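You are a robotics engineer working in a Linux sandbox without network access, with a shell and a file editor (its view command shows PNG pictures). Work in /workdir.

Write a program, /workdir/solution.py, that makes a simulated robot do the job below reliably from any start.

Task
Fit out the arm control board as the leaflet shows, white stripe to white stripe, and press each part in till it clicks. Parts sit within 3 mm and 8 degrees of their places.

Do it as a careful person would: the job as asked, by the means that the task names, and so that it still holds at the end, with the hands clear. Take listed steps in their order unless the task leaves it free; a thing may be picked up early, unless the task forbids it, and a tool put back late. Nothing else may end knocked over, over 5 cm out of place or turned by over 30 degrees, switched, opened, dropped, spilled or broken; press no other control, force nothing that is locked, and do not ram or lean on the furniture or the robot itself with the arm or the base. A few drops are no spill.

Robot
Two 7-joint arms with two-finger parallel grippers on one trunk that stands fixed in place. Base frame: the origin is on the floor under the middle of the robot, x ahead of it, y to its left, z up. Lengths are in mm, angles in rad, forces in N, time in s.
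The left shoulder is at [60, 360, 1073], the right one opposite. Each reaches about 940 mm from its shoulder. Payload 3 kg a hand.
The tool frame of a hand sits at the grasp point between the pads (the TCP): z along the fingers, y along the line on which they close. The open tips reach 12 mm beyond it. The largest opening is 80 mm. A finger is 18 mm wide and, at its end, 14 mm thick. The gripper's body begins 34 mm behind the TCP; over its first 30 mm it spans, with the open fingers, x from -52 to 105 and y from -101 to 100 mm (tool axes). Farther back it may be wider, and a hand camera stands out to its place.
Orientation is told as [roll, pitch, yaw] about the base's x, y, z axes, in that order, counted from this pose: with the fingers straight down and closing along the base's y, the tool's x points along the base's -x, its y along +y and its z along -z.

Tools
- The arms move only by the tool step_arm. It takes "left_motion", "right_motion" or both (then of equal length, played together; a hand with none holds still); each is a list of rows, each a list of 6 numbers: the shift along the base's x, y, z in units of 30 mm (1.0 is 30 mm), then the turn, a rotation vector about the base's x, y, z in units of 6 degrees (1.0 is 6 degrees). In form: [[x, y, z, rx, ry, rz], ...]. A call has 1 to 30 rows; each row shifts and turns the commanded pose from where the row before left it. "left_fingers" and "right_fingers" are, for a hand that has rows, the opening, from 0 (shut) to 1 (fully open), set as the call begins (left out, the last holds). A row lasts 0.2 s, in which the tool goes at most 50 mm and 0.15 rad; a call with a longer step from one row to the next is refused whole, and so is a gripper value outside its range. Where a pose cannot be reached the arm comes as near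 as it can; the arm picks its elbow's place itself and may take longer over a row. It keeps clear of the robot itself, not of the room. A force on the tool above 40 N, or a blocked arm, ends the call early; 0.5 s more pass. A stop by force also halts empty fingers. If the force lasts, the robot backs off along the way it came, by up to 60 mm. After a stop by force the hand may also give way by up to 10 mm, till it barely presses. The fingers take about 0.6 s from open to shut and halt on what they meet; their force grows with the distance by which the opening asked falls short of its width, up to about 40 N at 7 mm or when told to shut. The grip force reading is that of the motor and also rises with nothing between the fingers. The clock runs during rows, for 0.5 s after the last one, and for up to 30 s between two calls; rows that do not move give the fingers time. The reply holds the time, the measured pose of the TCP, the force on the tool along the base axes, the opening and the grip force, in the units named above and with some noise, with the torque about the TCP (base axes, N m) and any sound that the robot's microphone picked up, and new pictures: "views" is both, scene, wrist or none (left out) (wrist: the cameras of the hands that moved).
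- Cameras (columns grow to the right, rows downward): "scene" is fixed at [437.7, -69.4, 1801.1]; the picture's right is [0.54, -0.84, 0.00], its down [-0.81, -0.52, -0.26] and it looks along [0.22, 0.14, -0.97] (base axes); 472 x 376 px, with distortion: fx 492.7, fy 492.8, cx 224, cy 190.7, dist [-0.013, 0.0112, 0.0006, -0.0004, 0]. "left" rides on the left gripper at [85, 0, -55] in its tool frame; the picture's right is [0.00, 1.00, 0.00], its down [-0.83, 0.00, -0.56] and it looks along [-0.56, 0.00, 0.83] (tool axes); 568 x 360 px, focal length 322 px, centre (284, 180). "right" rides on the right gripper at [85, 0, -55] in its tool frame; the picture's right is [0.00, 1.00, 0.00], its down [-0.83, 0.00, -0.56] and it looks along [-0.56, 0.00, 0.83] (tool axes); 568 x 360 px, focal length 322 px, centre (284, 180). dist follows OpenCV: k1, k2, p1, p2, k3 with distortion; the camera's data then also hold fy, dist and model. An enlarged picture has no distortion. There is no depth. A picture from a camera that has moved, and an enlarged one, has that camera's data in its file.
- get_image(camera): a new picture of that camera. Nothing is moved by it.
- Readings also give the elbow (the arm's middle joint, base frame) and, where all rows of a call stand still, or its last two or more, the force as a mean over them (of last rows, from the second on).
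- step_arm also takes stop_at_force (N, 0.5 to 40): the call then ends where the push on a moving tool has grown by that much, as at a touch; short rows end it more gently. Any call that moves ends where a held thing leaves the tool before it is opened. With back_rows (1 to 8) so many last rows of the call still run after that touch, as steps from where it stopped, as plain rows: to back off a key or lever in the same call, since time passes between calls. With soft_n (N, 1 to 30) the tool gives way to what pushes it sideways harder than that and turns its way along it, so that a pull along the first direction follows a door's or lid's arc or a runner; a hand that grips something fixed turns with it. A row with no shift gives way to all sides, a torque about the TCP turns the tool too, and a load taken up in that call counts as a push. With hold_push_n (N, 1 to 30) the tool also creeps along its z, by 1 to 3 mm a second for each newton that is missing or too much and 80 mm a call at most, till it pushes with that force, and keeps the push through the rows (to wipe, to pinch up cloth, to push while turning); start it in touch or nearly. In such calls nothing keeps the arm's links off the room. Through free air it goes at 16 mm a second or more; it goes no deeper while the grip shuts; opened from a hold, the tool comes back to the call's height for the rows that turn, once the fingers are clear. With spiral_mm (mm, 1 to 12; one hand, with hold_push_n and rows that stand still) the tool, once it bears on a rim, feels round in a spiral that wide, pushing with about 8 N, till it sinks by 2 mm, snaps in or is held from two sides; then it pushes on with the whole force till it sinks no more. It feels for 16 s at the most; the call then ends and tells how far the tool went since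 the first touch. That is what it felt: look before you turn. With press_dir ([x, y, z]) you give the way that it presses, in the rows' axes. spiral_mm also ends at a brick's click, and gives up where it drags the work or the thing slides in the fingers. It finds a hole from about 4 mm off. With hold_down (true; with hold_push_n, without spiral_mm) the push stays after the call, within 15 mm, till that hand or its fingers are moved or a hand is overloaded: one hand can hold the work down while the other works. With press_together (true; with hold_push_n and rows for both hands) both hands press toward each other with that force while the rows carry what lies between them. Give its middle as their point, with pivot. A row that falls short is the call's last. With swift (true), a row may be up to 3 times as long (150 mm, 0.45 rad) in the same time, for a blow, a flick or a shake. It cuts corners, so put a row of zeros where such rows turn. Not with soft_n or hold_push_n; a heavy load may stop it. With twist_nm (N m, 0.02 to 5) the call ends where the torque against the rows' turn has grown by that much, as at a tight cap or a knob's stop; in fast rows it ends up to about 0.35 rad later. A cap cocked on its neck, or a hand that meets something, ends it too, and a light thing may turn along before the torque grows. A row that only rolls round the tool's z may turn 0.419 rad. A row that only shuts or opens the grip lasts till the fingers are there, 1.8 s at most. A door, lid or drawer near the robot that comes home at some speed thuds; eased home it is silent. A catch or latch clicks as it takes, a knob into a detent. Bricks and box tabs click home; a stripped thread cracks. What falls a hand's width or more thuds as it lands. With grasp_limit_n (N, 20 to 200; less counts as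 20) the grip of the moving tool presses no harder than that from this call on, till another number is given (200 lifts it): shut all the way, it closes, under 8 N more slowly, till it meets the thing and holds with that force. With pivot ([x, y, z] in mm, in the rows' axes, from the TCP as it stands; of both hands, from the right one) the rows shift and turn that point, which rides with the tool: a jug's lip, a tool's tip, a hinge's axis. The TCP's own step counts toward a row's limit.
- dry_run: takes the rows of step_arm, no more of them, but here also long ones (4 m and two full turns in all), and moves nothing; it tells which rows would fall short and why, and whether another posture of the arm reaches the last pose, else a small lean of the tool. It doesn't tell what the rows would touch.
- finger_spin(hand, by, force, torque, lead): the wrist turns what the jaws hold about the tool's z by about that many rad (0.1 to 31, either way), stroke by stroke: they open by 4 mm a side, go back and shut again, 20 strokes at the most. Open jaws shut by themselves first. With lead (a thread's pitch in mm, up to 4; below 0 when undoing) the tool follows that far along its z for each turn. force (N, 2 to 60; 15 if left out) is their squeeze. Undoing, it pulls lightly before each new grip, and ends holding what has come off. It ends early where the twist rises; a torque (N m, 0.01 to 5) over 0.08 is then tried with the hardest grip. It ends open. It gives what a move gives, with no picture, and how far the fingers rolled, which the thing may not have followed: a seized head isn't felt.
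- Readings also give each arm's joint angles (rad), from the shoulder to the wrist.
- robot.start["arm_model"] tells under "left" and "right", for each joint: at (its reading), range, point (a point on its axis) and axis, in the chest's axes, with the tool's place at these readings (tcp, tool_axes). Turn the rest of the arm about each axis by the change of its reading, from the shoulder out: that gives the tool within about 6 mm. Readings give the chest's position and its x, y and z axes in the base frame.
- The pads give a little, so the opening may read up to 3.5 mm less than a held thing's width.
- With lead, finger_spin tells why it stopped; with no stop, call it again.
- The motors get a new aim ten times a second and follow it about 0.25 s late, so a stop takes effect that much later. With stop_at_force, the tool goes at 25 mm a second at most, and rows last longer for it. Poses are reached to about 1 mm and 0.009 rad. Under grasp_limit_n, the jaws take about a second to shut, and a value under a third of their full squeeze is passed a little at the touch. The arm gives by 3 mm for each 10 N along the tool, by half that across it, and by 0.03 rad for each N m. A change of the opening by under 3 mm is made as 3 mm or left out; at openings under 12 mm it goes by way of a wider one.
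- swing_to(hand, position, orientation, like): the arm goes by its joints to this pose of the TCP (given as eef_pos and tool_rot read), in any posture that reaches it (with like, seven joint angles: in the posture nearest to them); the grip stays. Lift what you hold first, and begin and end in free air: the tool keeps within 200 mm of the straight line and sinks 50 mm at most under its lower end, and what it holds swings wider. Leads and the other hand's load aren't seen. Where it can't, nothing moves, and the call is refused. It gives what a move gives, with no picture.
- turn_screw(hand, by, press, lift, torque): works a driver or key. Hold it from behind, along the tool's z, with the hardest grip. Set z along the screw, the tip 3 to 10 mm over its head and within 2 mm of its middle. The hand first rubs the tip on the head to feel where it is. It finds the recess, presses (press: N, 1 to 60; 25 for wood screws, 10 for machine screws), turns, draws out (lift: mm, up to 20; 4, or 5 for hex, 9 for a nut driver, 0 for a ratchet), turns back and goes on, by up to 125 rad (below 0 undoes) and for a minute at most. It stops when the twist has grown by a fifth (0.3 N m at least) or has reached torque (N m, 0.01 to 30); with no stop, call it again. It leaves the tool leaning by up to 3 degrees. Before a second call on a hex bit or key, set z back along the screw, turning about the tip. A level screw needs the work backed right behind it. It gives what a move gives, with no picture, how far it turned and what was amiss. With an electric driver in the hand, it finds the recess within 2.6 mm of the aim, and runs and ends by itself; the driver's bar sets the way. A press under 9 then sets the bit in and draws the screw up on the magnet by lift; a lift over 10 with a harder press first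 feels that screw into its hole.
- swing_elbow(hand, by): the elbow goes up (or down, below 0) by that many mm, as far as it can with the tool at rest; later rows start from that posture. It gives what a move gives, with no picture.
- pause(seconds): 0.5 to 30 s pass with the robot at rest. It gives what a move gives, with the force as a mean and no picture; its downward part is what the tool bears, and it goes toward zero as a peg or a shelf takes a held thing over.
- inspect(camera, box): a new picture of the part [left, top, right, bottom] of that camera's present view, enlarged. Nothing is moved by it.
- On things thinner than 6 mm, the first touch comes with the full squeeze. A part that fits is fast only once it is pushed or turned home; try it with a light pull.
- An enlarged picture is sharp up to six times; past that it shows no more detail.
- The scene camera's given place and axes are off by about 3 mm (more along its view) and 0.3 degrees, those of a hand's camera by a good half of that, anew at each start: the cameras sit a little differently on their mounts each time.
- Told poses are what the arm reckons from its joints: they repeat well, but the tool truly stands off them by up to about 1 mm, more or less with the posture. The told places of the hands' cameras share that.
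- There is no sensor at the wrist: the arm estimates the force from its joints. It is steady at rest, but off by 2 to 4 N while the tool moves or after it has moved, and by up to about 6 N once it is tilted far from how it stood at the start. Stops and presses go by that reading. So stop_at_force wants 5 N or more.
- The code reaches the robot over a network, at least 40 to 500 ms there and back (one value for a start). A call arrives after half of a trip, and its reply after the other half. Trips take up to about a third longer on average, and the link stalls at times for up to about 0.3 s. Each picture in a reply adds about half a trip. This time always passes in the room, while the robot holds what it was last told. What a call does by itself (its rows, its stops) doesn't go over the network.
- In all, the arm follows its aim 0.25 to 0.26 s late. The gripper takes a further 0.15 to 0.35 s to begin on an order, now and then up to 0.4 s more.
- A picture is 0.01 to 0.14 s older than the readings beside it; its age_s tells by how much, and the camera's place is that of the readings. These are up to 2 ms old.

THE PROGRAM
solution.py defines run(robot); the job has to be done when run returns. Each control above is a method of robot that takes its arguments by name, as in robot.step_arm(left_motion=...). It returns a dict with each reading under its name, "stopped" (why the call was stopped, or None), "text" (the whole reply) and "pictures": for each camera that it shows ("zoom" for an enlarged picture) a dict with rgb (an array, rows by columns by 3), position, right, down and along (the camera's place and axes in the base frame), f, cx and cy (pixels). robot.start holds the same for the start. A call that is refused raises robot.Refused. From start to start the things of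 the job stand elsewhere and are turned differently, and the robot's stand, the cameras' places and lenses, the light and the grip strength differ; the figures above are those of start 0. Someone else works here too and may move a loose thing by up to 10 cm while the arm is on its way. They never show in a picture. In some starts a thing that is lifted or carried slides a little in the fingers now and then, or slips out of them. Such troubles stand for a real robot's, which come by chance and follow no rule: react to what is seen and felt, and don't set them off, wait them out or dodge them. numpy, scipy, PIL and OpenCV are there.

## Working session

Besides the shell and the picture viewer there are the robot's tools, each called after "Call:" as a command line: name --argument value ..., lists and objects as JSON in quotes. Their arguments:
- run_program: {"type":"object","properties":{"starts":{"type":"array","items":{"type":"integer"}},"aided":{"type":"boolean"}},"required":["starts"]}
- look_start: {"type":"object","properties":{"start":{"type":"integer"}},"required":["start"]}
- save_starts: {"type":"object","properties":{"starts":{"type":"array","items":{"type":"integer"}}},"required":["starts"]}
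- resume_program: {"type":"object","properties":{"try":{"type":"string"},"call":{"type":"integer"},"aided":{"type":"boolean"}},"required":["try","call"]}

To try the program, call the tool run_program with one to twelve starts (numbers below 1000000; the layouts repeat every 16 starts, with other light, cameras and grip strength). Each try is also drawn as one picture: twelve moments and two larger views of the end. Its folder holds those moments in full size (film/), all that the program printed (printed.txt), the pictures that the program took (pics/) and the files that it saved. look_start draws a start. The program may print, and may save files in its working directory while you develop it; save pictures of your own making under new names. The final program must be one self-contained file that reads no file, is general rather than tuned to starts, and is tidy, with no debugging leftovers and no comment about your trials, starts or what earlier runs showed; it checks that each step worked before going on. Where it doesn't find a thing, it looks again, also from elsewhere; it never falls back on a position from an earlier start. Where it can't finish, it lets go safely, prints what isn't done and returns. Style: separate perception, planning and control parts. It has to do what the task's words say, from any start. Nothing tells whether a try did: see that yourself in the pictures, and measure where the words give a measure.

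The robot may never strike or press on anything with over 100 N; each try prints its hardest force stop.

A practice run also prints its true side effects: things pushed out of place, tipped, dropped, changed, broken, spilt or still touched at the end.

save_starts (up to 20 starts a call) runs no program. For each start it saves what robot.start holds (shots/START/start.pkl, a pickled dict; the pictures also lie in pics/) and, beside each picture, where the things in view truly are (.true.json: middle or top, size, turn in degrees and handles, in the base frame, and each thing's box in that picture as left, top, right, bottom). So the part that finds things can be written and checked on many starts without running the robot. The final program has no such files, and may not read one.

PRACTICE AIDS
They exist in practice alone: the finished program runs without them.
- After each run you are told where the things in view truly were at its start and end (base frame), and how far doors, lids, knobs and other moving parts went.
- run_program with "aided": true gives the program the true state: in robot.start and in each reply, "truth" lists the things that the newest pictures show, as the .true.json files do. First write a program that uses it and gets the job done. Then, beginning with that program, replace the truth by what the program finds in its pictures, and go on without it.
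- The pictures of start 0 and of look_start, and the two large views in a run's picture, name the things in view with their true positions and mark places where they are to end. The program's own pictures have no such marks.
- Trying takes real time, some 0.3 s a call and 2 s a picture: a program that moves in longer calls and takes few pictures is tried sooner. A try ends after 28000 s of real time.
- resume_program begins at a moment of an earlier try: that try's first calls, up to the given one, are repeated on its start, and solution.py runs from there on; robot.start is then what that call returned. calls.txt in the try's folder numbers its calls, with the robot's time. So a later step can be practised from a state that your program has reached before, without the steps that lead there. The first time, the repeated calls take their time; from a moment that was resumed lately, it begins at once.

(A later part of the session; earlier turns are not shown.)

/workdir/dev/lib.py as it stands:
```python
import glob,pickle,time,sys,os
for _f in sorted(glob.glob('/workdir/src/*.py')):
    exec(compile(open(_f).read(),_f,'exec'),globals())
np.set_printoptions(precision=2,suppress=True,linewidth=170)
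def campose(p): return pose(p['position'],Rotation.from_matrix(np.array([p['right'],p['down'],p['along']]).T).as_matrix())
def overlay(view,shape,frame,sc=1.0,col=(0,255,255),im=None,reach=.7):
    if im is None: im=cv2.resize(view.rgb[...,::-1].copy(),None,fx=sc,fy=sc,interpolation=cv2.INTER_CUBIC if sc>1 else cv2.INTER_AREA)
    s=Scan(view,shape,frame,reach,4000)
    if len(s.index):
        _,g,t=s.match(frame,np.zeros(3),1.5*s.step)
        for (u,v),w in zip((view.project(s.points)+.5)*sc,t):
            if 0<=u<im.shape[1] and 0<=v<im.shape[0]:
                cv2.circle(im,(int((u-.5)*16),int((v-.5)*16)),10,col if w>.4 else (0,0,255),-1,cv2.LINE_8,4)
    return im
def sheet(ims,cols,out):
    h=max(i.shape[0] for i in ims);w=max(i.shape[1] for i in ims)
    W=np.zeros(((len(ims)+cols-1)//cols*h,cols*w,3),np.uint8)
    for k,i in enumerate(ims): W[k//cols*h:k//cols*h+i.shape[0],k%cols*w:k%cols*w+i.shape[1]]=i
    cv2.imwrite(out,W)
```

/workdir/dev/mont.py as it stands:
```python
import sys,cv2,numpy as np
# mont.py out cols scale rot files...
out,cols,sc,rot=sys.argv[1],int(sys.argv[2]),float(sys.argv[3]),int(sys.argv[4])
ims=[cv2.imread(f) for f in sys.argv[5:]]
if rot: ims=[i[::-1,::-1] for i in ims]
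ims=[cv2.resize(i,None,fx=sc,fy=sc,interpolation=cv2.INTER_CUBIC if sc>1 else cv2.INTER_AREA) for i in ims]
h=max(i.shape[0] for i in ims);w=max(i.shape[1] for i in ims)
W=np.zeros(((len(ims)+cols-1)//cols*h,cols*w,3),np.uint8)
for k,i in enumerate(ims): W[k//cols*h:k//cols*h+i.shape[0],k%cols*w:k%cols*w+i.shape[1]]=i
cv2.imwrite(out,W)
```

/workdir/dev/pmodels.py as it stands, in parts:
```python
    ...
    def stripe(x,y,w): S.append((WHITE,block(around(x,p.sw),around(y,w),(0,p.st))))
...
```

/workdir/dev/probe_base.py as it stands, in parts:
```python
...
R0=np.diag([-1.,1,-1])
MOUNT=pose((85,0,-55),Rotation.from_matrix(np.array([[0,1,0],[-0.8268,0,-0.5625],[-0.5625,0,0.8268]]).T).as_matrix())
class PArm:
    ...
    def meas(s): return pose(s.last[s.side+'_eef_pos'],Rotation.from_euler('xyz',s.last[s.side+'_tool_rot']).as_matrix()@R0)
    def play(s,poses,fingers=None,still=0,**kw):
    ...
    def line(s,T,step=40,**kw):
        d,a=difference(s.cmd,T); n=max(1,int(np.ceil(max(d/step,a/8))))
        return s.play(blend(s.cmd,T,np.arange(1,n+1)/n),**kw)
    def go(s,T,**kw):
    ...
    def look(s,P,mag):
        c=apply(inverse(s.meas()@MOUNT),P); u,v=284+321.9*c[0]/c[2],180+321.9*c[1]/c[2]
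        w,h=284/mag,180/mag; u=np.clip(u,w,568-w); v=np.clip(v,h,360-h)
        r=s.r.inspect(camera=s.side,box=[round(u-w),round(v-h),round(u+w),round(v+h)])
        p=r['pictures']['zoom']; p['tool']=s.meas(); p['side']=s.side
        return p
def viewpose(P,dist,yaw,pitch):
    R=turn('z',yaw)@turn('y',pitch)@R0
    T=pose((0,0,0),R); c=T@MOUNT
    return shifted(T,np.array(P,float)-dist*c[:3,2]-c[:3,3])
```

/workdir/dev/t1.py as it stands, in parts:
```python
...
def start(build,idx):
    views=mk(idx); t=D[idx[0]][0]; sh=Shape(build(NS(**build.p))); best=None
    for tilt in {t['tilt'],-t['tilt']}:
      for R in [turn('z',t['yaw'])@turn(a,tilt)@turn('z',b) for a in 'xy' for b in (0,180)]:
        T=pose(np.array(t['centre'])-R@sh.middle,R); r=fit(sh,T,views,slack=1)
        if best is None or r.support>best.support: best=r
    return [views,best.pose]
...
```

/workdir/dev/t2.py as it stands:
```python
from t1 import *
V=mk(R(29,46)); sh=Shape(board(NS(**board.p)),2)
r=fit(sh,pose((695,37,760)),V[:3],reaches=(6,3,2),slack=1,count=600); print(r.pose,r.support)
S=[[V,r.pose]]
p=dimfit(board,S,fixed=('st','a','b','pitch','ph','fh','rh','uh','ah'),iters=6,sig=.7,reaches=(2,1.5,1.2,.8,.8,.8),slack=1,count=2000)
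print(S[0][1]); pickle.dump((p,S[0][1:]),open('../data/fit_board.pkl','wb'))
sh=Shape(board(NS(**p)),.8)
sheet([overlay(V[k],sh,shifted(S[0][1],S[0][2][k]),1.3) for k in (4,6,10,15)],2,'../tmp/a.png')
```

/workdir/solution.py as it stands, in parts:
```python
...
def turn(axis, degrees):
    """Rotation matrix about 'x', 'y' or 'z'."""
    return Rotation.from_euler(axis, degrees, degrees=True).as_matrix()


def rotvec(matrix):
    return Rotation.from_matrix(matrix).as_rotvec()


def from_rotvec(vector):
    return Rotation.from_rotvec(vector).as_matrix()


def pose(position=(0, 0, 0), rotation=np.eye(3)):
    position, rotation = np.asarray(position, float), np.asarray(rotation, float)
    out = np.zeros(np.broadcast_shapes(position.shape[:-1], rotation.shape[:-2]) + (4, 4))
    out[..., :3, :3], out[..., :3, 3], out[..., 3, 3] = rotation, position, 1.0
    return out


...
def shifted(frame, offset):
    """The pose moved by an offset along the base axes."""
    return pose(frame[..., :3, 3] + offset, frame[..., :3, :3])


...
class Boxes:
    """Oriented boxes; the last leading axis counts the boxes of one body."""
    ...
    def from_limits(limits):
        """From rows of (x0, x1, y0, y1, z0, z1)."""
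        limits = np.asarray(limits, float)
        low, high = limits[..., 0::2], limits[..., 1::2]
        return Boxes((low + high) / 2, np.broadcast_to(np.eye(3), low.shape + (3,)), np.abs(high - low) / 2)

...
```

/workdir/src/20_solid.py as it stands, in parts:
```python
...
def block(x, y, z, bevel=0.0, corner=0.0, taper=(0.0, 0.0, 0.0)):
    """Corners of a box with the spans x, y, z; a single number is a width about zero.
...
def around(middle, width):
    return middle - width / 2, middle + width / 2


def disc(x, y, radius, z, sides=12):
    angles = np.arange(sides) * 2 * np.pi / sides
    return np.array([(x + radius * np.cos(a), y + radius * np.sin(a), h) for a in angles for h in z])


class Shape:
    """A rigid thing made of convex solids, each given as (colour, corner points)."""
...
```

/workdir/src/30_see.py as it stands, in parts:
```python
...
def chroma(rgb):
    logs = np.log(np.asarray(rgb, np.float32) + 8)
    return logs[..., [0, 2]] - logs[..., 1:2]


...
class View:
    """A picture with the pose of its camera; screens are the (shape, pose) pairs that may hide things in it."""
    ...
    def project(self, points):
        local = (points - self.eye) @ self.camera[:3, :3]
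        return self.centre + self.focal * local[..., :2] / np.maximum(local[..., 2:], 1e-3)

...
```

View /workdir/tmp/a.png

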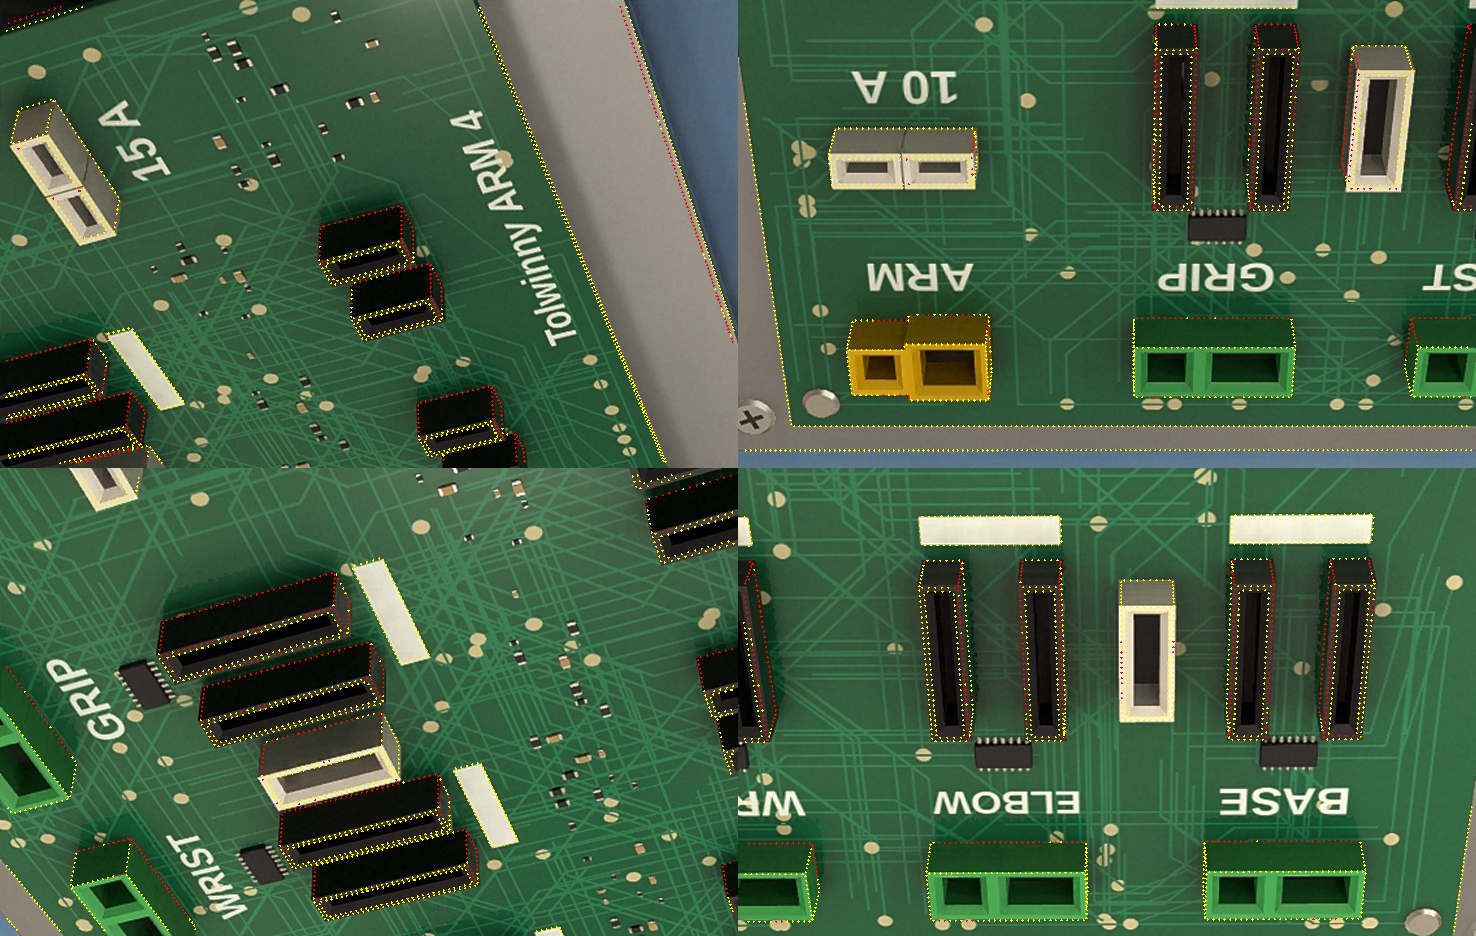

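```bash
cd /workdir && df -h . | tail -1
cat > src/25_kit.py <<'EOF'


def pair(offset):
    return -offset, offset


def prong(colour, x, width, thickness, taper):
    return colour, block(around(x, width), thickness, (-PIN_LENGTH, 0), taper=taper)


def motor_plug():
    solids = [(GREEN, block(22, 10, (0, 15), bevel=0.6)),
              prong(GREEN, -4.6, 9.2, 5, (0.8, 0.8, 1.5)), prong(GREEN, 6.7, 5, 5, (0.8, 0.8, 1.5))]
    for x in (np.arange(4) - 1.5) * 5.05:
        solids += [(LACQUER, block(around(x, 3.5), (5, 5.05), (6, 10.5))), (SILVER, disc(x, 0, 1.95, (15, 15.15), 8))]
    return solids


def carrier(colour, width, length, row, pins):
    """A small circuit board on two rows of pins, with its white stripe."""
    solids = [(colour, block(width, length, (2.5, 4.1))),
              (WHITE, block(width - 0.2, (0.1 - length / 2, 4.1 - length / 2), (4.1, 4.2)))]
    for x in pair(row):
        solids.append((BLACK, block(around(x, 2.5), pins * 2.54, (0, 2.5))))
        solids += [(GOLD, block(around(x, 0.85), around(y, 0.85), (-PIN_LENGTH, 5)))
                   for y in (np.arange(pins) - (pins - 1) / 2) * 2.54]
    return solids


def driver(colour):
    fins = [(colour, block(around(x, 1.4), (-5, 9), (7, 16))) for x in (np.arange(5) - 2) * 2.9]
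    return carrier(colour, 16, 23, 6.35, 8) + [(colour, block(13, (-5, 9), (4.1, 7)))] + fins


def relay():
    blades = [prong(SILVER, x, 1.3, 8, (0.35, 0.35, 1.5)) for x in pair(6)]
    return [(NAVY, block(19, 15.4, (0, 16), bevel=0.6))] + blades


def fuse(colour):
    blades = [prong(SILVER, x, 5.1, 0.8, (0.25, 0.25, 1.5)) for x in pair(4.75)]
    return [(colour, block(18.9, 4.4, (0, 10.4), bevel=0.4)), (colour, block(19, 5.4, (10.4, 13), bevel=0.4))] + blades


def fan():
    solids = [(BLACK, block(86, 40, (22, 24.6), corner=2.6)), (BLACK, block(40, 40, (24.6, 34.7), corner=2.6))]
    for x in pair(40):
        solids += [(BLACK, block(around(x, 5.8), 19.8, (0, 22))), prong(BLACK, x, 3, 14, (0.65, 0.65, 1.5))]
    return solids + [(SILVER, disc(x, y, 2, (34.7, 35.1), 8)) for x in pair(16) for y in pair(16)]


def arming_plug():
    round_ = np.arange(6) * np.pi / 3
    wire = 4.9 + 1.8 * np.cos(round_)
    rings = [np.column_stack([wire * np.cos(a), 1.8 * np.sin(round_), 18 + wire * np.sin(a)])
             for a in np.linspace(-0.5, np.pi + 0.5, 8)]
    return [(YELLOW, block(20, 10.1, (0, 16.1), bevel=1.1)), prong(YELLOW, -4, 7.4, 6.1, (0.8, 0.8, 1.6)),
            prong(YELLOW, 5.8, 4.1, 4.1, (0.8, 0.8, 1.6))] + [(RED, np.vstack(two)) for two in zip(rings, rings[1:])]


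@dataclass(eq=False)
class Kind:
    """A kind of part.  Its frame lies under its body: pins down, stripe toward -y, wide prong toward -x.

    hull: boxes that enclose it.  grips: boxes that the pads may squeeze, each with the axes on which they may.
    """
    name: str
    solids: list
    colour: int
    hull: list
    grips: list
    keyed: bool = True

    @cached_property
    def shape(self):
        return Shape(self.solids)

    @cached_property
    def boxes(self):
        return Boxes.from_limits(self.hull)


def module(name, solids, colour, width, length, row, pins, top):
    board = (*pair(width / 2), *pair(length / 2), 2.5, 4.1)
    rows = [(*around(x, 2.5), *pair(pins * 1.27), 0, 2.5) for x in pair(row)]
    rows += [(*around(x, 1), *pair(pins * 1.27 - 0.8), -PIN_LENGTH, 0) for x in pair(row)]
    return Kind(name, solids, colour, [top, board] + rows, [(top, "xy"), (board, "xy")])


def canned(name, colour, width, length, row, pins, can):
    solids = carrier(colour, width, length, row, pins) + [(SILVER, block(13, can, (4.1, 10), bevel=0.4))]
    return module(name, solids, colour, width, length, row, pins, (-6.5, 6.5, *can, 4.1, 10))


def plain(name, solids, colour, body, others, keyed=True):
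    return Kind(name, solids, colour, [body] + others, [(body, "xy")], keyed)


PIN_LENGTH = 6.0
HEAT_SINK = (-6.5, 6.5, -5, 9, 4.1, 16)
FUSE_BODY, FUSE_BLADES = (-9.5, 9.5, -2.6, 2.6, 0, 13), [(-7.3, 7.3, -0.5, 0.5, -6, 0)]
FAN_BODY, FAN_PLATE = (-20, 20, -20, 20, 22, 35), (-43, 43, -20, 20, 22, 24.6)
FAN_LEGS = [(*around(x, 6), -10, 10, 0, 22) for x in pair(40)]

MOTOR_PLUG = plain("motor plug", motor_plug(), GREEN, (-11, 11, -5, 5, 0, 15), [(-9.2, 9.2, -2.5, 2.5, -6, 0)])
PURPLE_DRIVER = module("purple stepper driver", driver(PURPLE), PURPLE, 16, 23, 6.35, 8, HEAT_SINK)
RED_DRIVER = module("red stepper driver", driver(RED), RED, 16, 23, 6.35, 8, HEAT_SINK)
NETWORK = canned("network module", TEAL, 20, 30, 7.62, 8, (-1.1, 11.9))
PROCESSOR = canned("processor module", BLACK, 23, 42, 8.89, 14, (-7.1, 18.1))
RELAY = plain("relay", relay(), NAVY, (-9.5, 9.5, -7.7, 7.7, 0, 16), [(-6.7, 6.7, -4, 4, -6, 0)], keyed=False)
RED_FUSE = plain("10 A fuse", fuse(RED), RED, FUSE_BODY, FUSE_BLADES, keyed=False)
BLUE_FUSE = plain("15 A fuse", fuse(CYAN), CYAN, FUSE_BODY, FUSE_BLADES, keyed=False)
FAN = Kind("fan", fan(), BLACK,
           [FAN_BODY, FAN_PLATE] + FAN_LEGS + [(*around(x, 3), -7, 7, -6, 0) for x in pair(40)],
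           [(FAN_BODY, "xy")] + [(leg, "xy") for leg in FAN_LEGS], keyed=False)
ARMING_PLUG = plain("arming plug", arming_plug(), YELLOW, (-10, 10, -5, 5, 0, 16),
                    [(-7.7, 7.9, -3, 3, -6, 0), (-6.7, 6.7, -1.8, 1.8, 16, 24.7)])

# The board's frame lies in the middle of its top face: x away from the robot, y to the left.
SOCKET_HEIGHT = 6.8
PLATE_TOP, FOAM_TOP, MAT_TOP = -11.6, -5.6, -19.6
AXIS_ROWS = (78, 38, -2, -42)


def board_solids():
    sockets = [(GREEN, 54, y, 9, 22.6) for y in AXIS_ROWS]
    sockets += [(BLACK, 14, y + side, 24.2, 5.3) for y in AXIS_ROWS for side in pair(6.35)]
    sockets += [(BLACK, -40, 78 + side, 39.5, 5.3) for side in pair(8.89)]
    sockets += [(BLACK, -44, 33 + side, 24.2, 5.3) for side in pair(7.62)]
    sockets += [(BLACK, -44, y + side, 12, 5.2) for y in (-12, -52) for side in pair(6)]
    sockets += [(WHITE, 14, y, 18, 7) for y in (58, -22)] + [(WHITE, x, -84, 5.2, 18.7) for x in (20, -12)]
    sockets += [(YELLOW, 54, -80, 10.2, 11.4), (YELLOW, 54, -89.8, 8.2, 8.2)]
    stripes = [(-2.5, y, 18) for y in AXIS_ROWS] + [(-63.8, 78, 23), (-61.8, 33, 20)]
    solids = [(LACQUER, block(140, 210, (-1.6, 0))), (STEEL, block(170.5, 242.5, (MAT_TOP, PLATE_TOP)))]
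    solids += [(WHITE, block(around(x, 4), around(y, width), (0, 0.1))) for x, y, width in stripes]
    for colour, x, y, depth, width in sockets:
        solids.append((colour, block(around(x, depth), around(y, width), (0, SOCKET_HEIGHT))))
        if colour in (BLACK, WHITE):
            solids.append((HOLLOW, block(around(x, depth - 1.5), around(y, width - 1.5), around(SOCKET_HEIGHT, 0.04))))
    return solids


BOARD = Shape(board_solids(), spacing=1.5)
EOF
cat > dev/probe2.py <<'EOF'

def run(robot):
    import json
    D=[]; A={s:PArm(robot,s) for s in('left','right')}
    def keep(tag,a,p,**kw):
        p=dict(p); p['rgb']=cv2.imencode('.png',p['rgb'])[1]; p['tool']=a.meas(); p['side']=a.side; p['tag']=tag; p['width']=a.last[a.side+'_gripper_width']; p.update(kw); D.append(p); return p
    def snap(tag,a,box=None,**kw):
        r=robot.inspect(camera=a.side,box=box) if box else robot.get_image(camera=a.side)
        for t in r.get('truth') or []: truth[(t['name'],tuple(t['centre']))]=t
        p=r['pictures']['zoom' if box else a.side]; keep(tag,a,p,**kw); return p
    truth={}
    sg={'left':1,'right':-1}
    for s,a in A.items(): a.go(viewpose((600,170*sg[s],750),430,0,-34))
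    for s,a in A.items(): p=snap('over',a)
    # rough board
    xs=np.arange(900,350,-2.); ys=np.arange(300,-300,-2.); X,Y=np.meshgrid(xs,ys,indexing='ij')
    v=View(p,A['right'].meas()@MOUNT,None); im=cv2.remap(p['rgb'],v.project(np.stack([X,Y,X*0+761],-1)).astype(np.float32),None,1)
    t=chroma(cv2.blur(im,(3,3))); g=((t[...,0]<-.05)&(t[...,1]<-.2)).astype(np.float32)
    sc=cv2.blur(g,(105,70))*1.9-cv2.blur(g,(125,90))*1.4; i,j=np.unravel_index(sc.argmax(),sc.shape); bx,by=xs[i],ys[j]; print('board',bx,by)
    for s,a in A.items(): a.go(viewpose((bx-40,by+170*sg[s],750),420,0,-34))
    for s,a in A.items():
        snap('wide',a)
        for box in([110,0,394,180],[174,90,458,270],[110,180,394,360]): pass
        for u in(95,284):
            for w in(10,120,230): snap('tile',a,[u,w,u+190,w+120])
    T=[t for t in truth.values() if max(t['size'])<90 and abs(t['centre'][1]-by)<380 and t['centre'][2]<800]
    print(len(T),'parts')
    for k,t in enumerate(T):
        a=A['left' if t['centre'][1]>by else 'right']; keep('far',a,a.look(t['centre'],3.5 if 'fan' in t['name'] else 6),truth=t)
    for s,a in A.items():
        a.go(viewpose((bx,by+170*sg[s],750),300,0,-34),fingers=30/80,still=3); snap('fingers',a); snap('fingerz',a,[154,195,414,360])
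        a.play([a.cmd],fingers=1,still=4)
    for s,a in A.items(): a.go(pose((380,480*sg[s],1000),R0))
    for s,a in A.items():
        for k,t in enumerate(T):
            if (t['centre'][1]>by)!=(s=='left'): continue
            for yaw,pitch in((0,-34),(-35*sg[s],0)):
                if a.go(viewpose(t['centre'],210,yaw,pitch)) is None: continue
                keep('near',a,a.look(t['centre'],1.7 if 'fan' in t['name'] else 2.5),truth=t)
        for yaw,pitch in((0,-10),(-70*sg[s],-10),(50*sg[s],-20)):
            if a.go(viewpose((bx,by,760),230,yaw,pitch)) is not None: snap('board',a)
        if s=='right':
            lf=[t for t in truth.values() if 'leaf' in t['name'] or t['centre'][2]>850]
            print([(t['name'],t['centre'],t['size'],t['yaw'],t.get('tilt')) for t in lf])
            if a.go(viewpose((bx+260,by,873),330,0,-80)) is not None: snap('leaf',a)
        a.go(pose((380,480*sg[s],1000),R0))
    pickle.dump(dict(pics=D,truth=list(truth.values()),board=(bx,by),start={k:v for k,v in robot.start.items() if k!='pictures'}),open('D.pkl','wb'))
EOF
cat src/*.py dev/probe_base.py dev/probe2.py > solution.py; python3 -c "import solution"; grep -n "def viewpose" -A4 dev/probe_base.py; python3 - <<'EOF'
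from solution import *
for p in (-34,34,0): print(p,(viewpose((600,0,750),400,0,p)@MOUNT)[:3,2:].T.round(2))
EOF
```

```text
/dev/vda        252G  1.8G   80G   3% /
43:def viewpose(P,dist,yaw,pitch):
44-    R=turn('z',yaw)@turn('y',pitch)@R0
45-    T=pose((0,0,0),R); c=T@MOUNT
46-    return shifted(T,np.array(P,float)-dist*c[:3,2]-c[:3,3])
-34 [[ 9.3000e-01  0.0000e+00 -3.7000e-01]
 [ 2.2853e+02  0.0000e+00  8.9836e+02]]
34 [[ 0.000e+00  0.000e+00 -1.000e+00]
 [ 5.984e+02  0.000e+00  1.150e+03]]
0 [[ 5.60000e-01  0.00000e+00 -8.30000e-01]
 [ 3.75000e+02  0.00000e+00  1.08072e+03]]
```

```bash
cd /workdir && sed -i 's/,0,-34)/,0,34)/g; s/((0,-34),/((0,34),/; s/330,0,-80/330,0,-20/; s/((0,-10),(-70\*sg\[s\],-10),(50\*sg\[s\],-20))/((0,5),(-70*sg[s],10),(50*sg[s],20))/' dev/probe2.py && cat src/*.py dev/probe_base.py dev/probe2.py > solution.py
```

```text
(no output)
```

Call:
run_program --starts '[0]' --aided true

```text
start 0: the program ran to its end; ended at 136 s after 116 calls; force stops 0; side effects: none; picture: runs/011_start0/film.png
truly, at the start (base frame, mm): stepper driver middle [587.0, 150.0, 750.0], turned -78.0 degrees; motor plug middle [506.0, 241.0, 747.0], turned -32.0 degrees; stepper driver middle [474.0, 180.0, 750.0], turned -15.0 degrees; motor plug middle [823.0, 209.0, 747.0], turned -44.0 degrees; stepper driver middle [797.0, 148.0, 750.0], turned 91.0 degrees; motor plug middle [671.0, 308.0, 747.0], turned -6.0 degrees; stepper driver middle [584.0, 332.0, 750.0], turned -111.0 degrees; motor plug middle [482.0, 74.0, 747.0], turned -88.0 degrees; arming plug middle [833.0, -234.0, 747.0], turned -102.0 degrees; blade fuse middle [566.0, 84.0, 744.0], turned -167.0 degrees; blade fuse middle [550.0, -71.0, 744.0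], turned 11.0 degrees; plug-in relay middle [507.0, 35.0, 754.0], turned -89.0 degrees; plug-in relay middle [531.0, 135.0, 750.0], turned 137.0 degrees; processor module middle [498.0, -70.0, 750.0], turned -78.0 degrees; network module middle [609.0, -256.0, 750.0], turned 99.0 degrees; cooling fan middle [490.0, 330.0, 762.0], turned 156.0 degrees
truly, at the end (base frame, mm): stepper driver middle [587.0, 150.0, 750.0], turned -78.0 degrees; motor plug middle [506.0, 241.0, 747.0], turned -32.0 degrees; stepper driver middle [474.0, 180.0, 750.0], turned -15.0 degrees; motor plug middle [823.0, 209.0, 747.0], turned -44.0 degrees; stepper driver middle [797.0, 148.0, 750.0], turned 91.0 degrees; motor plug middle [671.0, 308.0, 747.0], turned -6.0 degrees; stepper driver middle [584.0, 332.0, 750.0], turned -111.0 degrees; motor plug middle [482.0, 74.0, 747.0], turned -88.0 degrees; arming plug middle [833.0, -234.0, 747.0], turned -102.0 degrees; blade fuse middle [566.0, 84.0, 744.0], turned -167.0 degrees; blade fuse middle [550.0, -71.0, 744.0], turned 11.0 degrees; plug-in relay middle [507.0, 35.0, 754.0], turned -89.0 degrees; plug-in relay middle [531.0, 135.0, 750.0], turned 137.0 degrees; processor module middle [498.0, -70.0, 750.0], turned -78.0 degrees; network module middle [609.0, -256.0, 750.0], turned 99.0 degrees; cooling fan middle [490.0, 330.0, 762.0], turned 156.0 degrees
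board 694.0 36.0
unreachable
unreachable
16 parts
unreachable
unreachable
unreachable
unreachable
unreachable
[]
```

```bash
cd /workdir && cat > dev/probe3.py <<'EOF'

def run(robot):
    rng=np.random.default_rng(1); a=PArm(robot,'right'); out={}
    def err(T):
        m=a.meas(); return np.r_[m[:3,3]-T[:3,3],np.degrees(rotvec(m[:3,:3]@T[:3,:3].T))]
    def rec(k,T): out.setdefault(k,[]).append(err(T))
    def fix(T,g):
        e=err(T)*g; a.play([pose(a.cmd[:3,3]-e[:3],from_rotvec(-np.radians(e[3:]))@a.cmd[:3,:3])],still=1)
    for i in range(24):
        T=pose((rng.uniform(520,720),rng.uniform(-150,50),850),turn('z',rng.choice([0,90,180]))@R0)
        a.go(shifted(T,(0,0,40))); a.line(T); rec('plain',T)
        mode=i%3
        if mode==0:
            a.play([T],still=4); rec('wait',T)
            for k in range(3): fix(T,.6); rec(f'fix{k}',T)
        elif mode==1:
            P=[T@pose(rng.normal(size=3)*0,from_rotvec(np.radians(1.2*(-.75)**k)*np.array([1,1,1]))) for k in range(10)]
            P=[shifted(p,2*(-.75)**k*np.array([1,1,1])) for k,p in enumerate(P)]
            a.play(P+[T]); rec('dither',T)
            for k in range(2): fix(T,.6); rec(f'dfix{k}',T)
        else:
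            a.line(shifted(T,(0,0,8))); a.line(T,step=1.5); rec('slow',T)
            for k in range(3): fix(T,1); rec(f'full{k}',T)
        e0=err(T); a.line(shifted(a.cmd,(0,0,-10)),step=2,stop_at_force=8); out.setdefault(f'down{mode}',[]).append(err(shifted(T,(0,0,-10))))
    for k,v in out.items(): print(k,np.sqrt((np.array(v)**2).mean(0)).round(2),np.abs(v).max(0).round(2))
EOF
cat src/*.py dev/probe_base.py dev/probe3.py > solution.py
```

```text
(no output)
```

Call:
run_program --starts '[3]' --aided true

```text
start 3: the program ran to its end; ended at 293 s after 168 calls; force stops 1, the hardest at 40 N; side effects: none; picture: runs/012_start3/film.png
truly, at the start (base frame, mm): stepper driver middle [377.0, -58.0, 750.0], turned 107.0 degrees; motor plug middle [596.0, 164.0, 751.0], turned 0.0 degrees; stepper driver middle [442.0, -26.0, 753.0], turned -170.0 degrees; motor plug middle [460.0, 68.0, 755.0], turned -180.0 degrees; stepper driver middle [327.0, 145.0, 750.0], turned 173.0 degrees; motor plug middle [651.0, 326.0, 747.0], turned -55.0 degrees; stepper driver middle [604.0, 316.0, 750.0], turned -103.0 degrees; motor plug middle [397.0, 311.0, 747.0], turned 33.0 degrees; arming plug middle [348.0, -187.0, 747.0], turned -25.0 degrees; blade fuse middle [524.0, -85.0, 752.0], turned 152.0 degrees; blade fuse middle [422.0, 19.0, 744.0], turned -51.0 degrees; plug-in relay middle [574.0, -96.0, 754.0], turned 148.0 degrees; plug-in relay middle [397.0, 108.0, 750.0], turned -52.0 degrees; processor module middle [590.0, -267.0, 750.0], turned -170.0 degrees; network module middle [477.0, -264.0, 750.0], turned -118.0 degrees; cooling fan middle [467.0, 138.0, 766.0], turned -118.0 degrees
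truly, at the end (base frame, mm): stepper driver middle [377.0, -58.0, 750.0], turned 107.0 degrees; motor plug middle [596.0, 164.0, 751.0], turned 0.0 degrees; stepper driver middle [442.0, -26.0, 753.0], turned -170.0 degrees; motor plug middle [460.0, 68.0, 755.0], turned -180.0 degrees; stepper driver middle [327.0, 145.0, 750.0], turned 173.0 degrees; motor plug middle [651.0, 326.0, 747.0], turned -55.0 degrees; stepper driver middle [604.0, 316.0, 750.0], turned -103.0 degrees; motor plug middle [397.0, 311.0, 747.0], turned 33.0 degrees; arming plug middle [348.0, -187.0, 747.0], turned -25.0 degrees; blade fuse middle [524.0, -85.0, 752.0], turned 152.0 degrees; blade fuse middle [422.0, 19.0, 744.0], turned -51.0 degrees; plug-in relay middle [574.0, -96.0, 754.0], turned 148.0 degrees; plug-in relay middle [397.0, 108.0, 750.0], turned -52.0 degrees; network module middle [477.0, -264.0, 750.0], turned -118.0 degrees; cooling fan middle [467.0, 138.0, 766.0], turned -118.0 degrees; leaflet middle [829.0, 36.0, 873.0], turned -96.0 degrees
ed in row 1 (right hand): the force on the tool passed its limit at 40 N (the readings are from after the stop); the commanded pose is now the measured one']
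  NOTE ['stops so far: 1, the hardest at 40 N']
  NOTE ['stops so far: 1, the hardest at 40 N']
  NOTE ['stops so far: 1, the hardest at 40 N']
  NOTE ['stops so far: 1, the hardest at 40 N']
  NOTE ['stops so far: 1, the hardest at 40 N']
  NOTE ['stops so far: 1, the hardest at 40 N']
  NOTE ['stops so far: 1, the hardest at 40 N']
  NOTE ['stops so far: 1, the hardest at 40 N']
  NOTE ['stops so far: 1, the hardest at 40 N']
  NOTE ['stops so far: 1, the hardest at 40 N']
  NOTE ['stops so far: 1, the hardest at 40 N']
  NOTE ['stops so far: 1, the hardest at 40 N']
  NOTE ['stops so far: 1, the hardest at 40 N']
  NOTE ['stops so far: 1, the hardest at 40 N']
  NOTE ['stops so far: 1, the hardest at 40 N']
  NOTE ['stops so far: 1, the hardest at 40 N']
  NOTE ['stops so far: 1, the hardest at 40 N']
  NOTE ['stops so far: 1, the hardest at 40 N']
  NOTE ['stops so far: 1, the hardest at 40 N']
  NOTE ['stops so far: 1, the hardest at 40 N']
  NOTE ['stops so far: 1, the hardest at 40 N']
  NOTE ['stops so far: 1, the hardest at 40 N']
  NOTE ['stops so far: 1, the hardest at 40 N']
  NOTE ['stops so far: 1, the hardest at 40 N']
  NOTE ['stops so far: 1, the hardest at 40 N']
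  NOTE ['stops so far: 1, the hardest at 40 N']
  NOTE ['stops so far: 1, the hardest at 40 N']
plain [3.26 2.7  2.11 0.15 0.13 0.16] [6.3  5.13 9.1  0.29 0.4  0.32]
wait [3.15 2.1  1.01 0.14 0.08 0.17] [5.24 4.29 1.7  0.23 0.17 0.32]
fix0 [1.1  0.99 0.4  0.17 0.09 0.14] [1.78 1.89 0.7  0.29 0.17 0.21]
fix1 [0.48 0.47 0.41 0.14 0.11 0.18] [0.99 0.79 0.8  0.29 0.29 0.32]
fix2 [0.42 0.37 0.33 0.2  0.05 0.17] [0.84 0.68 0.7  0.4  0.11 0.32]
down0 [0.41 0.47 0.28 0.19 0.05 0.17] [0.84 0.87 0.5  0.4  0.11 0.32]
dither [3.03 2.43 1.   0.08 0.11 0.2 ] [5.46 4.08 1.8  0.11 0.23 0.32]
dfix0 [1.26 1.13 0.43 0.08 0.14 0.16] [2.36 1.96 0.8  0.11 0.23 0.21]
dfix1 [0.46 0.61 0.37 0.07 0.13 0.15] [0.83 1.36 0.8  0.11 0.29 0.26]
down1 [0.48 0.53 0.42 0.07 0.13 0.13] [0.67 0.93 0.8  0.11 0.29 0.21]
slow [2.86 2.17 0.7  0.14 0.09 0.13] [4.81 5.07 1.7  0.17 0.11 0.22]
full0 [0.36 0.55 0.29 0.24 0.08 0.16] [0.66 1.04 0.4  0.4  0.11 0.3 ]
full1 [0.28 0.36 0.59 0.28 0.28 0.2 ] [0.44 0.47 1.   0.4  0.52 0.4 ]
full2 [0.39 0.62 0.55 0.19 0.12 0.18] [0.6  1.16 1.   0.4  0.29 0.38]
down2 [0.37 0.21 0.63 0.19 0.14 0.18] [0.67 0.43 1.   0.4  0.29 0.38]
```

```bash
cd /workdir && grep -v "stops so far: 1, the hardest at 40 N'\]$" runs/012_start3/printed.txt | cut -c1-600 | head; sed -n '130,142p' runs/012_start3/calls.txt | cut -c1-250; grep -n -i "stop" runs/012_start3/calls.txt | grep -v stop_at | cut -c1-250 | head -3
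```

```text
  NOTE ['stops so far: 1, the hardest at 40 N', 'stopped in row 1 (right hand): the force on the tool passed its limit at 40 N (the readings are from after the stop); the commanded pose is now the measured one']
plain [3.26 2.7  2.11 0.15 0.13 0.16] [6.3  5.13 9.1  0.29 0.4  0.32]
wait [3.15 2.1  1.01 0.14 0.08 0.17] [5.24 4.29 1.7  0.23 0.17 0.32]
fix0 [1.1  0.99 0.4  0.17 0.09 0.14] [1.78 1.89 0.7  0.29 0.17 0.21]
fix1 [0.48 0.47 0.41 0.14 0.11 0.18] [0.99 0.79 0.8  0.29 0.29 0.32]
fix2 [0.42 0.37 0.33 0.2  0.05 0.17] [0.84 0.68 0.7  0.4  0.11 0.32]
down0 [0.41 0.47 0.28 0.19 0.05 0.17] [0.84 0.87 0.5  0.4  0.11 0.32]
dither [3.03 2.43 1.   0.08 0.11 0.2 ] [5.46 4.08 1.8  0.11 0.23 0.32]
dfix0 [1.26 1.13 0.43 0.08 0.14 0.16] [2.36 1.96 0.8  0.11 0.23 0.21]
dfix1 [0.46 0.61 0.37 0.07 0.13 0.15] [0.83 1.36 0.8  0.11 0.29 0.26]
130 229.4 s step_arm
131 230.5 s step_arm
132 231.6 s step_arm
133 233.3 s step_arm
134 234.8 s step_arm
135 235.7 s step_arm
136 238.6 s step_arm
137 239.7 s step_arm
138 240.8 s step_arm
139 242.5 s step_arm
140 246.2 s step_arm
141 247.4 s step_arm
142 248.3 s step_arm
```

View /workdir/runs/012_start3/film.png

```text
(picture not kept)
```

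```bash
cd /workdir/dev && python3 - <<'EOF'
from lib import *
import json
for s in range(16):
  seen=set()
  for c in ['scene','left','right']:
    for t in json.load(open(f'../shots/{s}/pics/000_{c}.true.json'))['things']:
      if max(t['size'])>90 and t['name'] not in seen: seen.add(t['name']); print(s,{k:v for k,v in t.items() if k!='box'})
ims=[]
for s in (0,3,7):
    D=pickle.load(open(f'../runs/007_start{s}/D.pkl','rb'))
    for k in('leaf','leafz'):
        p=D[k]; p=p if 'rgb' in p else list(p['pictures'].values())[0]
        ims.append(cv2.resize(p['rgb'][::-1,::-1,::-1].copy(),None,fx=1.3,fy=1.3,interpolation=cv2.INTER_CUBIC))
sheet(ims,2,'../tmp/a.png')
EOF
```

```text
(no output)
```

View /workdir/tmp/a.png

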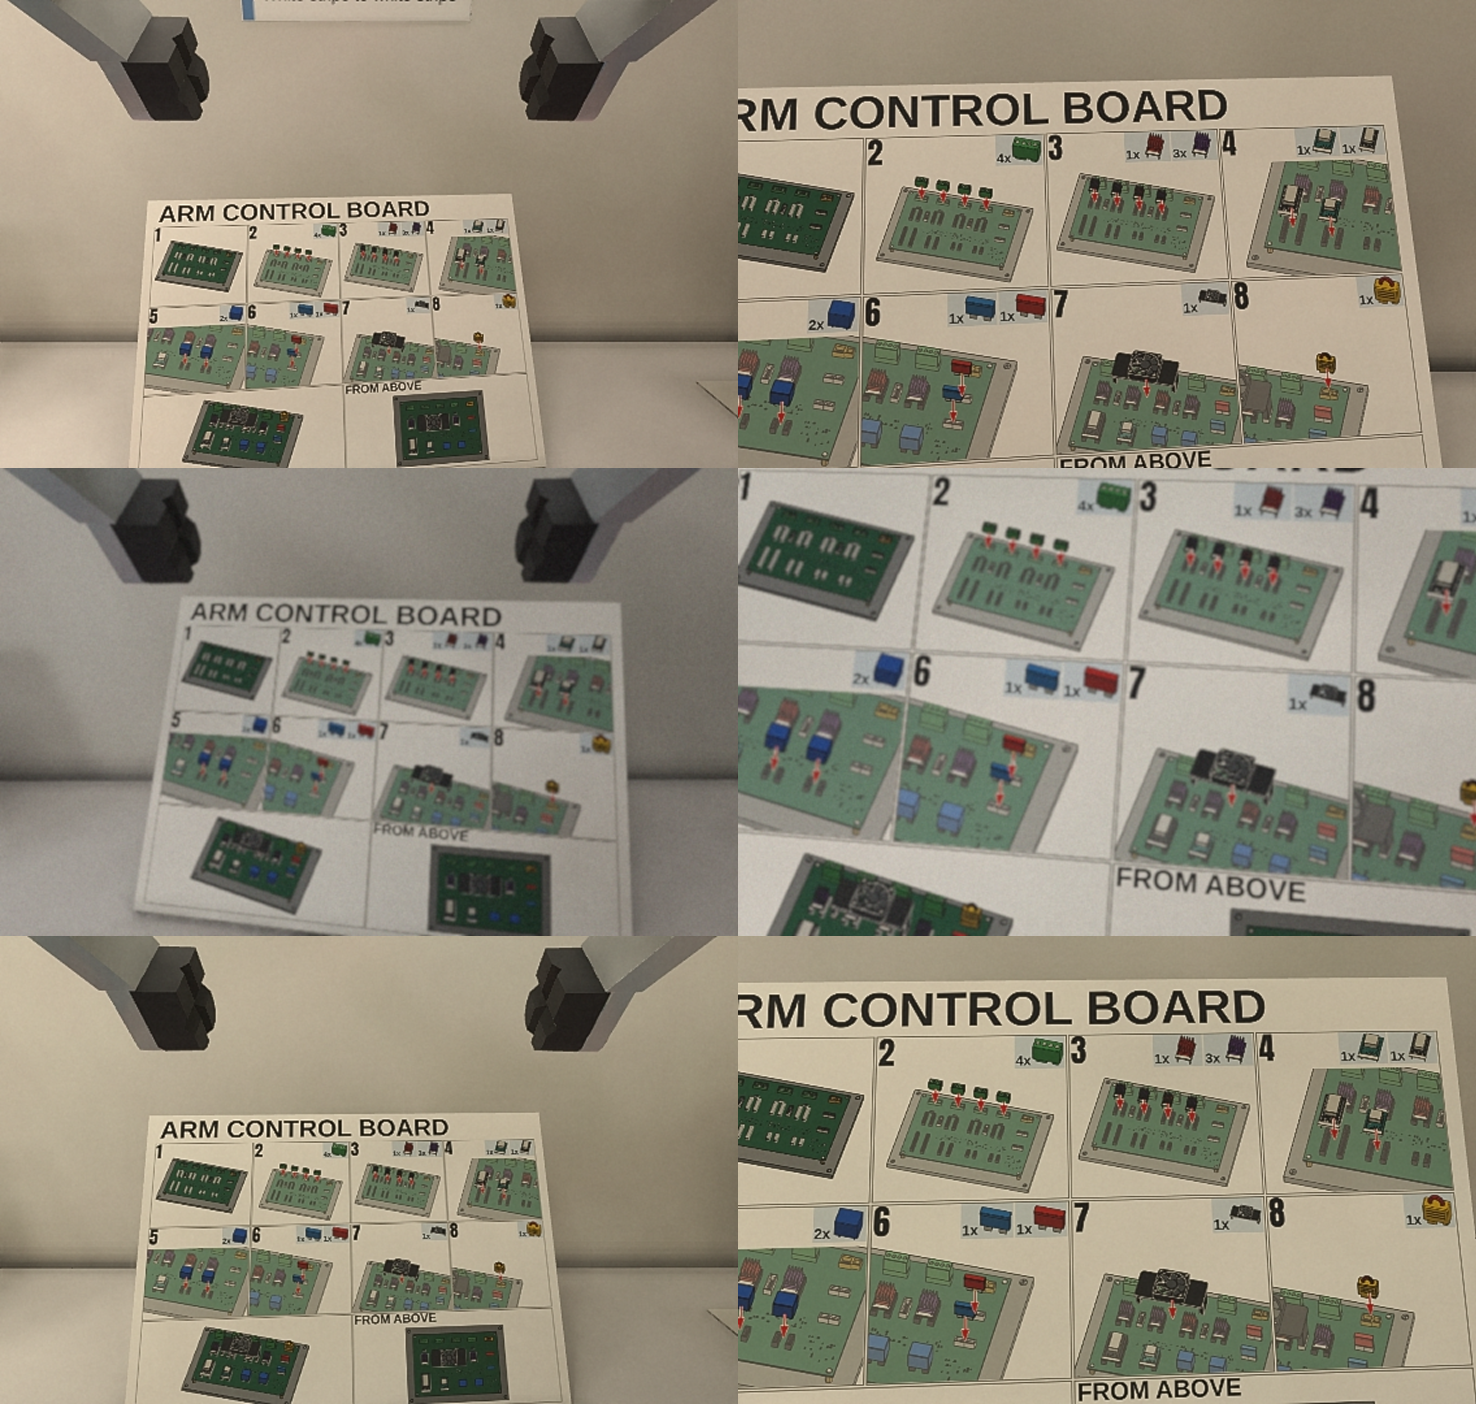

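```bash
cd /workdir && for d in runs/00[2-689]_*; do echo $d $(ls $d/pics/*.png | wc -l) $(ls $d | tr '\n' ' '); done; ls runs/004_start0/pics/*.png runs/005_start0/pics/*.png runs/006_start0/pics/*.png | tr '\n' ' '; cat runs/004_start0/pics/$(ls runs/004_start0/pics | grep json | tail -1) | head -c 600
```

```text
runs/002_start1 3 pics
runs/003_start0 11 board.pkl calls.txt film film.png leaf.pkl pics printed.txt solution.py
runs/004_start0 32 calls.txt film film.png pics printed.txt solution.py
runs/005_start0 15 calls.txt film film.png h0.pkl h1.pkl h2.pkl h3.pkl h4.pkl h5.pkl h6.pkl h7.pkl h8.pkl own0.pkl own1.pkl pics printed.txt solution.py
runs/006_start0 9 calls.txt film film.png pics printed.txt solution.py
runs/008_start0 3 calls.txt film film.png pics printed.txt solution.py
runs/009_start0 62 D.pkl calls.txt film film.png pics printed.txt solution.py
runs/004_start0/pics/000_left.png runs/004_start0/pics/000_right.png runs/004_start0/pics/000_scene.png runs/004_start0/pics/003_right.png runs/004_start0/pics/004_zoom.png runs/004_start0/pics/005_zoom.png runs/004_start0/pics/006_zoom.png runs/004_start0/pics/007_zoom.png runs/004_start0/pics/008_zoom.png runs/004_start0/pics/009_zoom.png runs/004_start0/pics/010_zoom.png runs/004_start0/pics/011_zoom.png runs/004_start0/pics/012_zoom.png runs/004_start0/pics/014_zoom.png runs/004_start0/pics/015_zoom.png runs/004_start0/pics/016_zoom.png runs/004_start0/pics/018_zoom.png runs/004_start0/pics/020_zoom.png runs/004_start0/pics/023_zoom.png runs/004_start0/pics/025_zoom.png runs/004_start0/pics/028_zoom.png runs/004_start0/pics/030_zoom.png runs/004_start0/pics/032_zoom.png runs/004_start0/pics/034_zoom.png runs/004_start0/pics/037_zoom.png runs/004_start0/pics/039_zoom.png runs/004_start0/pics/043_zoom.png runs/004_start0/pics/045_zoom.png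 runs/004_start0/pics/047_zoom.png runs/004_start0/pics/050_zoom.png runs/004_start0/pics/052_zoom.png runs/004_start0/pics/054_zoom.png runs/005_start0/pics/000_left.png runs/005_start0/pics/000_right.png runs/005_start0/pics/000_scene.png runs/005_start0/pics/006_left.png runs/005_start0/pics/007_zoom.png runs/005_start0/pics/008_zoom.png runs/005_start0/pics/011_left.png runs/005_start0/pics/012_zoom.png runs/005_start0/pics/013_zoom.png runs/005_start0/pics/017_left.png runs/005_start0/pics/018_zoom.png runs/005_start0/pics/019_zoom.png runs/005_start0/pics/020_right.png runs/005_start0/pics/021_zoom.png runs/005_start0/pics/023_scene.png runs/006_start0/pics/000_left.png runs/006_start0/pics/000_right.png runs/006_start0/pics/000_scene.png runs/006_start0/pics/015_scene.png runs/006_start0/pics/016_left.png runs/006_start0/pics/017_right.png runs/006_start0/pics/018_zoom.png runs/006_start0/pics/019_zoom.png runs/006_start0/pics/026_scene.png {"position": [408.7, 328.5, 935.8], "right": [-0.0025, 1.0, 0.0006], "down": [0.9114, 0.0021, 0.4114], "along": [0.4114, 0.0016, -0.9114], "f": 643.8, "cx": 282.0, "cy": 168.0, "age_s": 0.044}
```

```bash
cd /workdir/dev && python3 - <<'EOF'
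from lib import *
D=pickle.load(open('../runs/011_start0/D.pkl','rb'))
ims=[cv2.resize(cv2.imdecode(p['rgb'],1)[...,::-1].copy(),None,fx=1.3,fy=1.3,interpolation=cv2.INTER_CUBIC) for p in D['pics'] if p['tag'] in('fingerz','fingers')]
ims=[(255*(i/255)**.7).astype(np.uint8) for i in ims]
sheet(ims,2,'../tmp/a.png')
EOF
```

```text
(no output)
```

View /workdir/tmp/a.png

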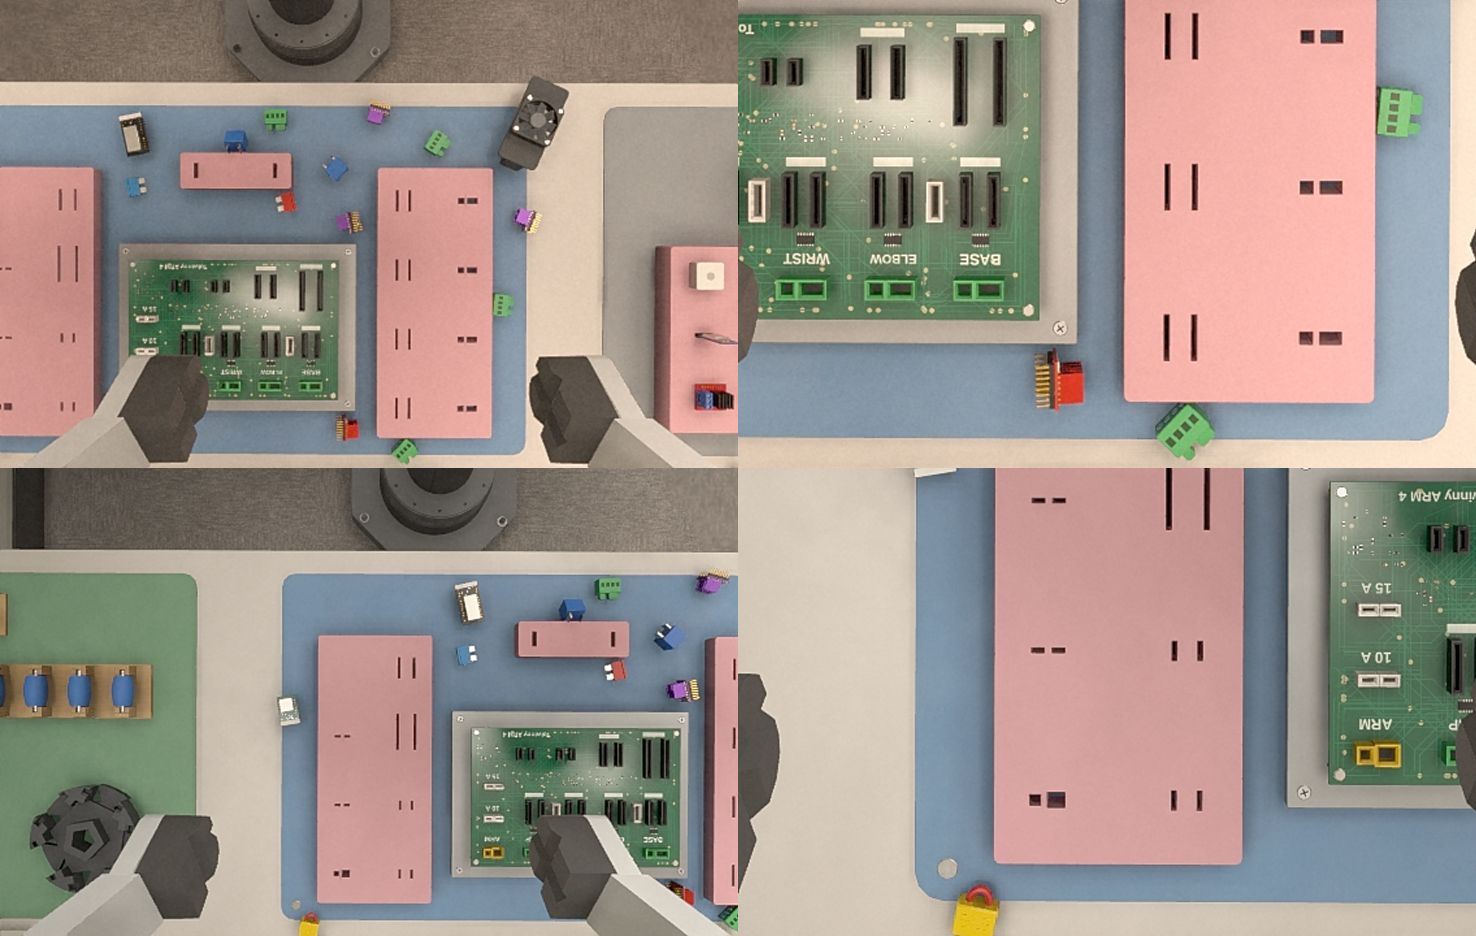

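```bash
cd /workdir && python3 dev/mont.py tmp/a.png 3 1.0 0 runs/005_start0/pics/0{07,08,12,13,18,19,21}_zoom.png runs/005_start0/pics/011_left.png runs/005_start0/pics/017_left.png
```

```text
(no output)
```

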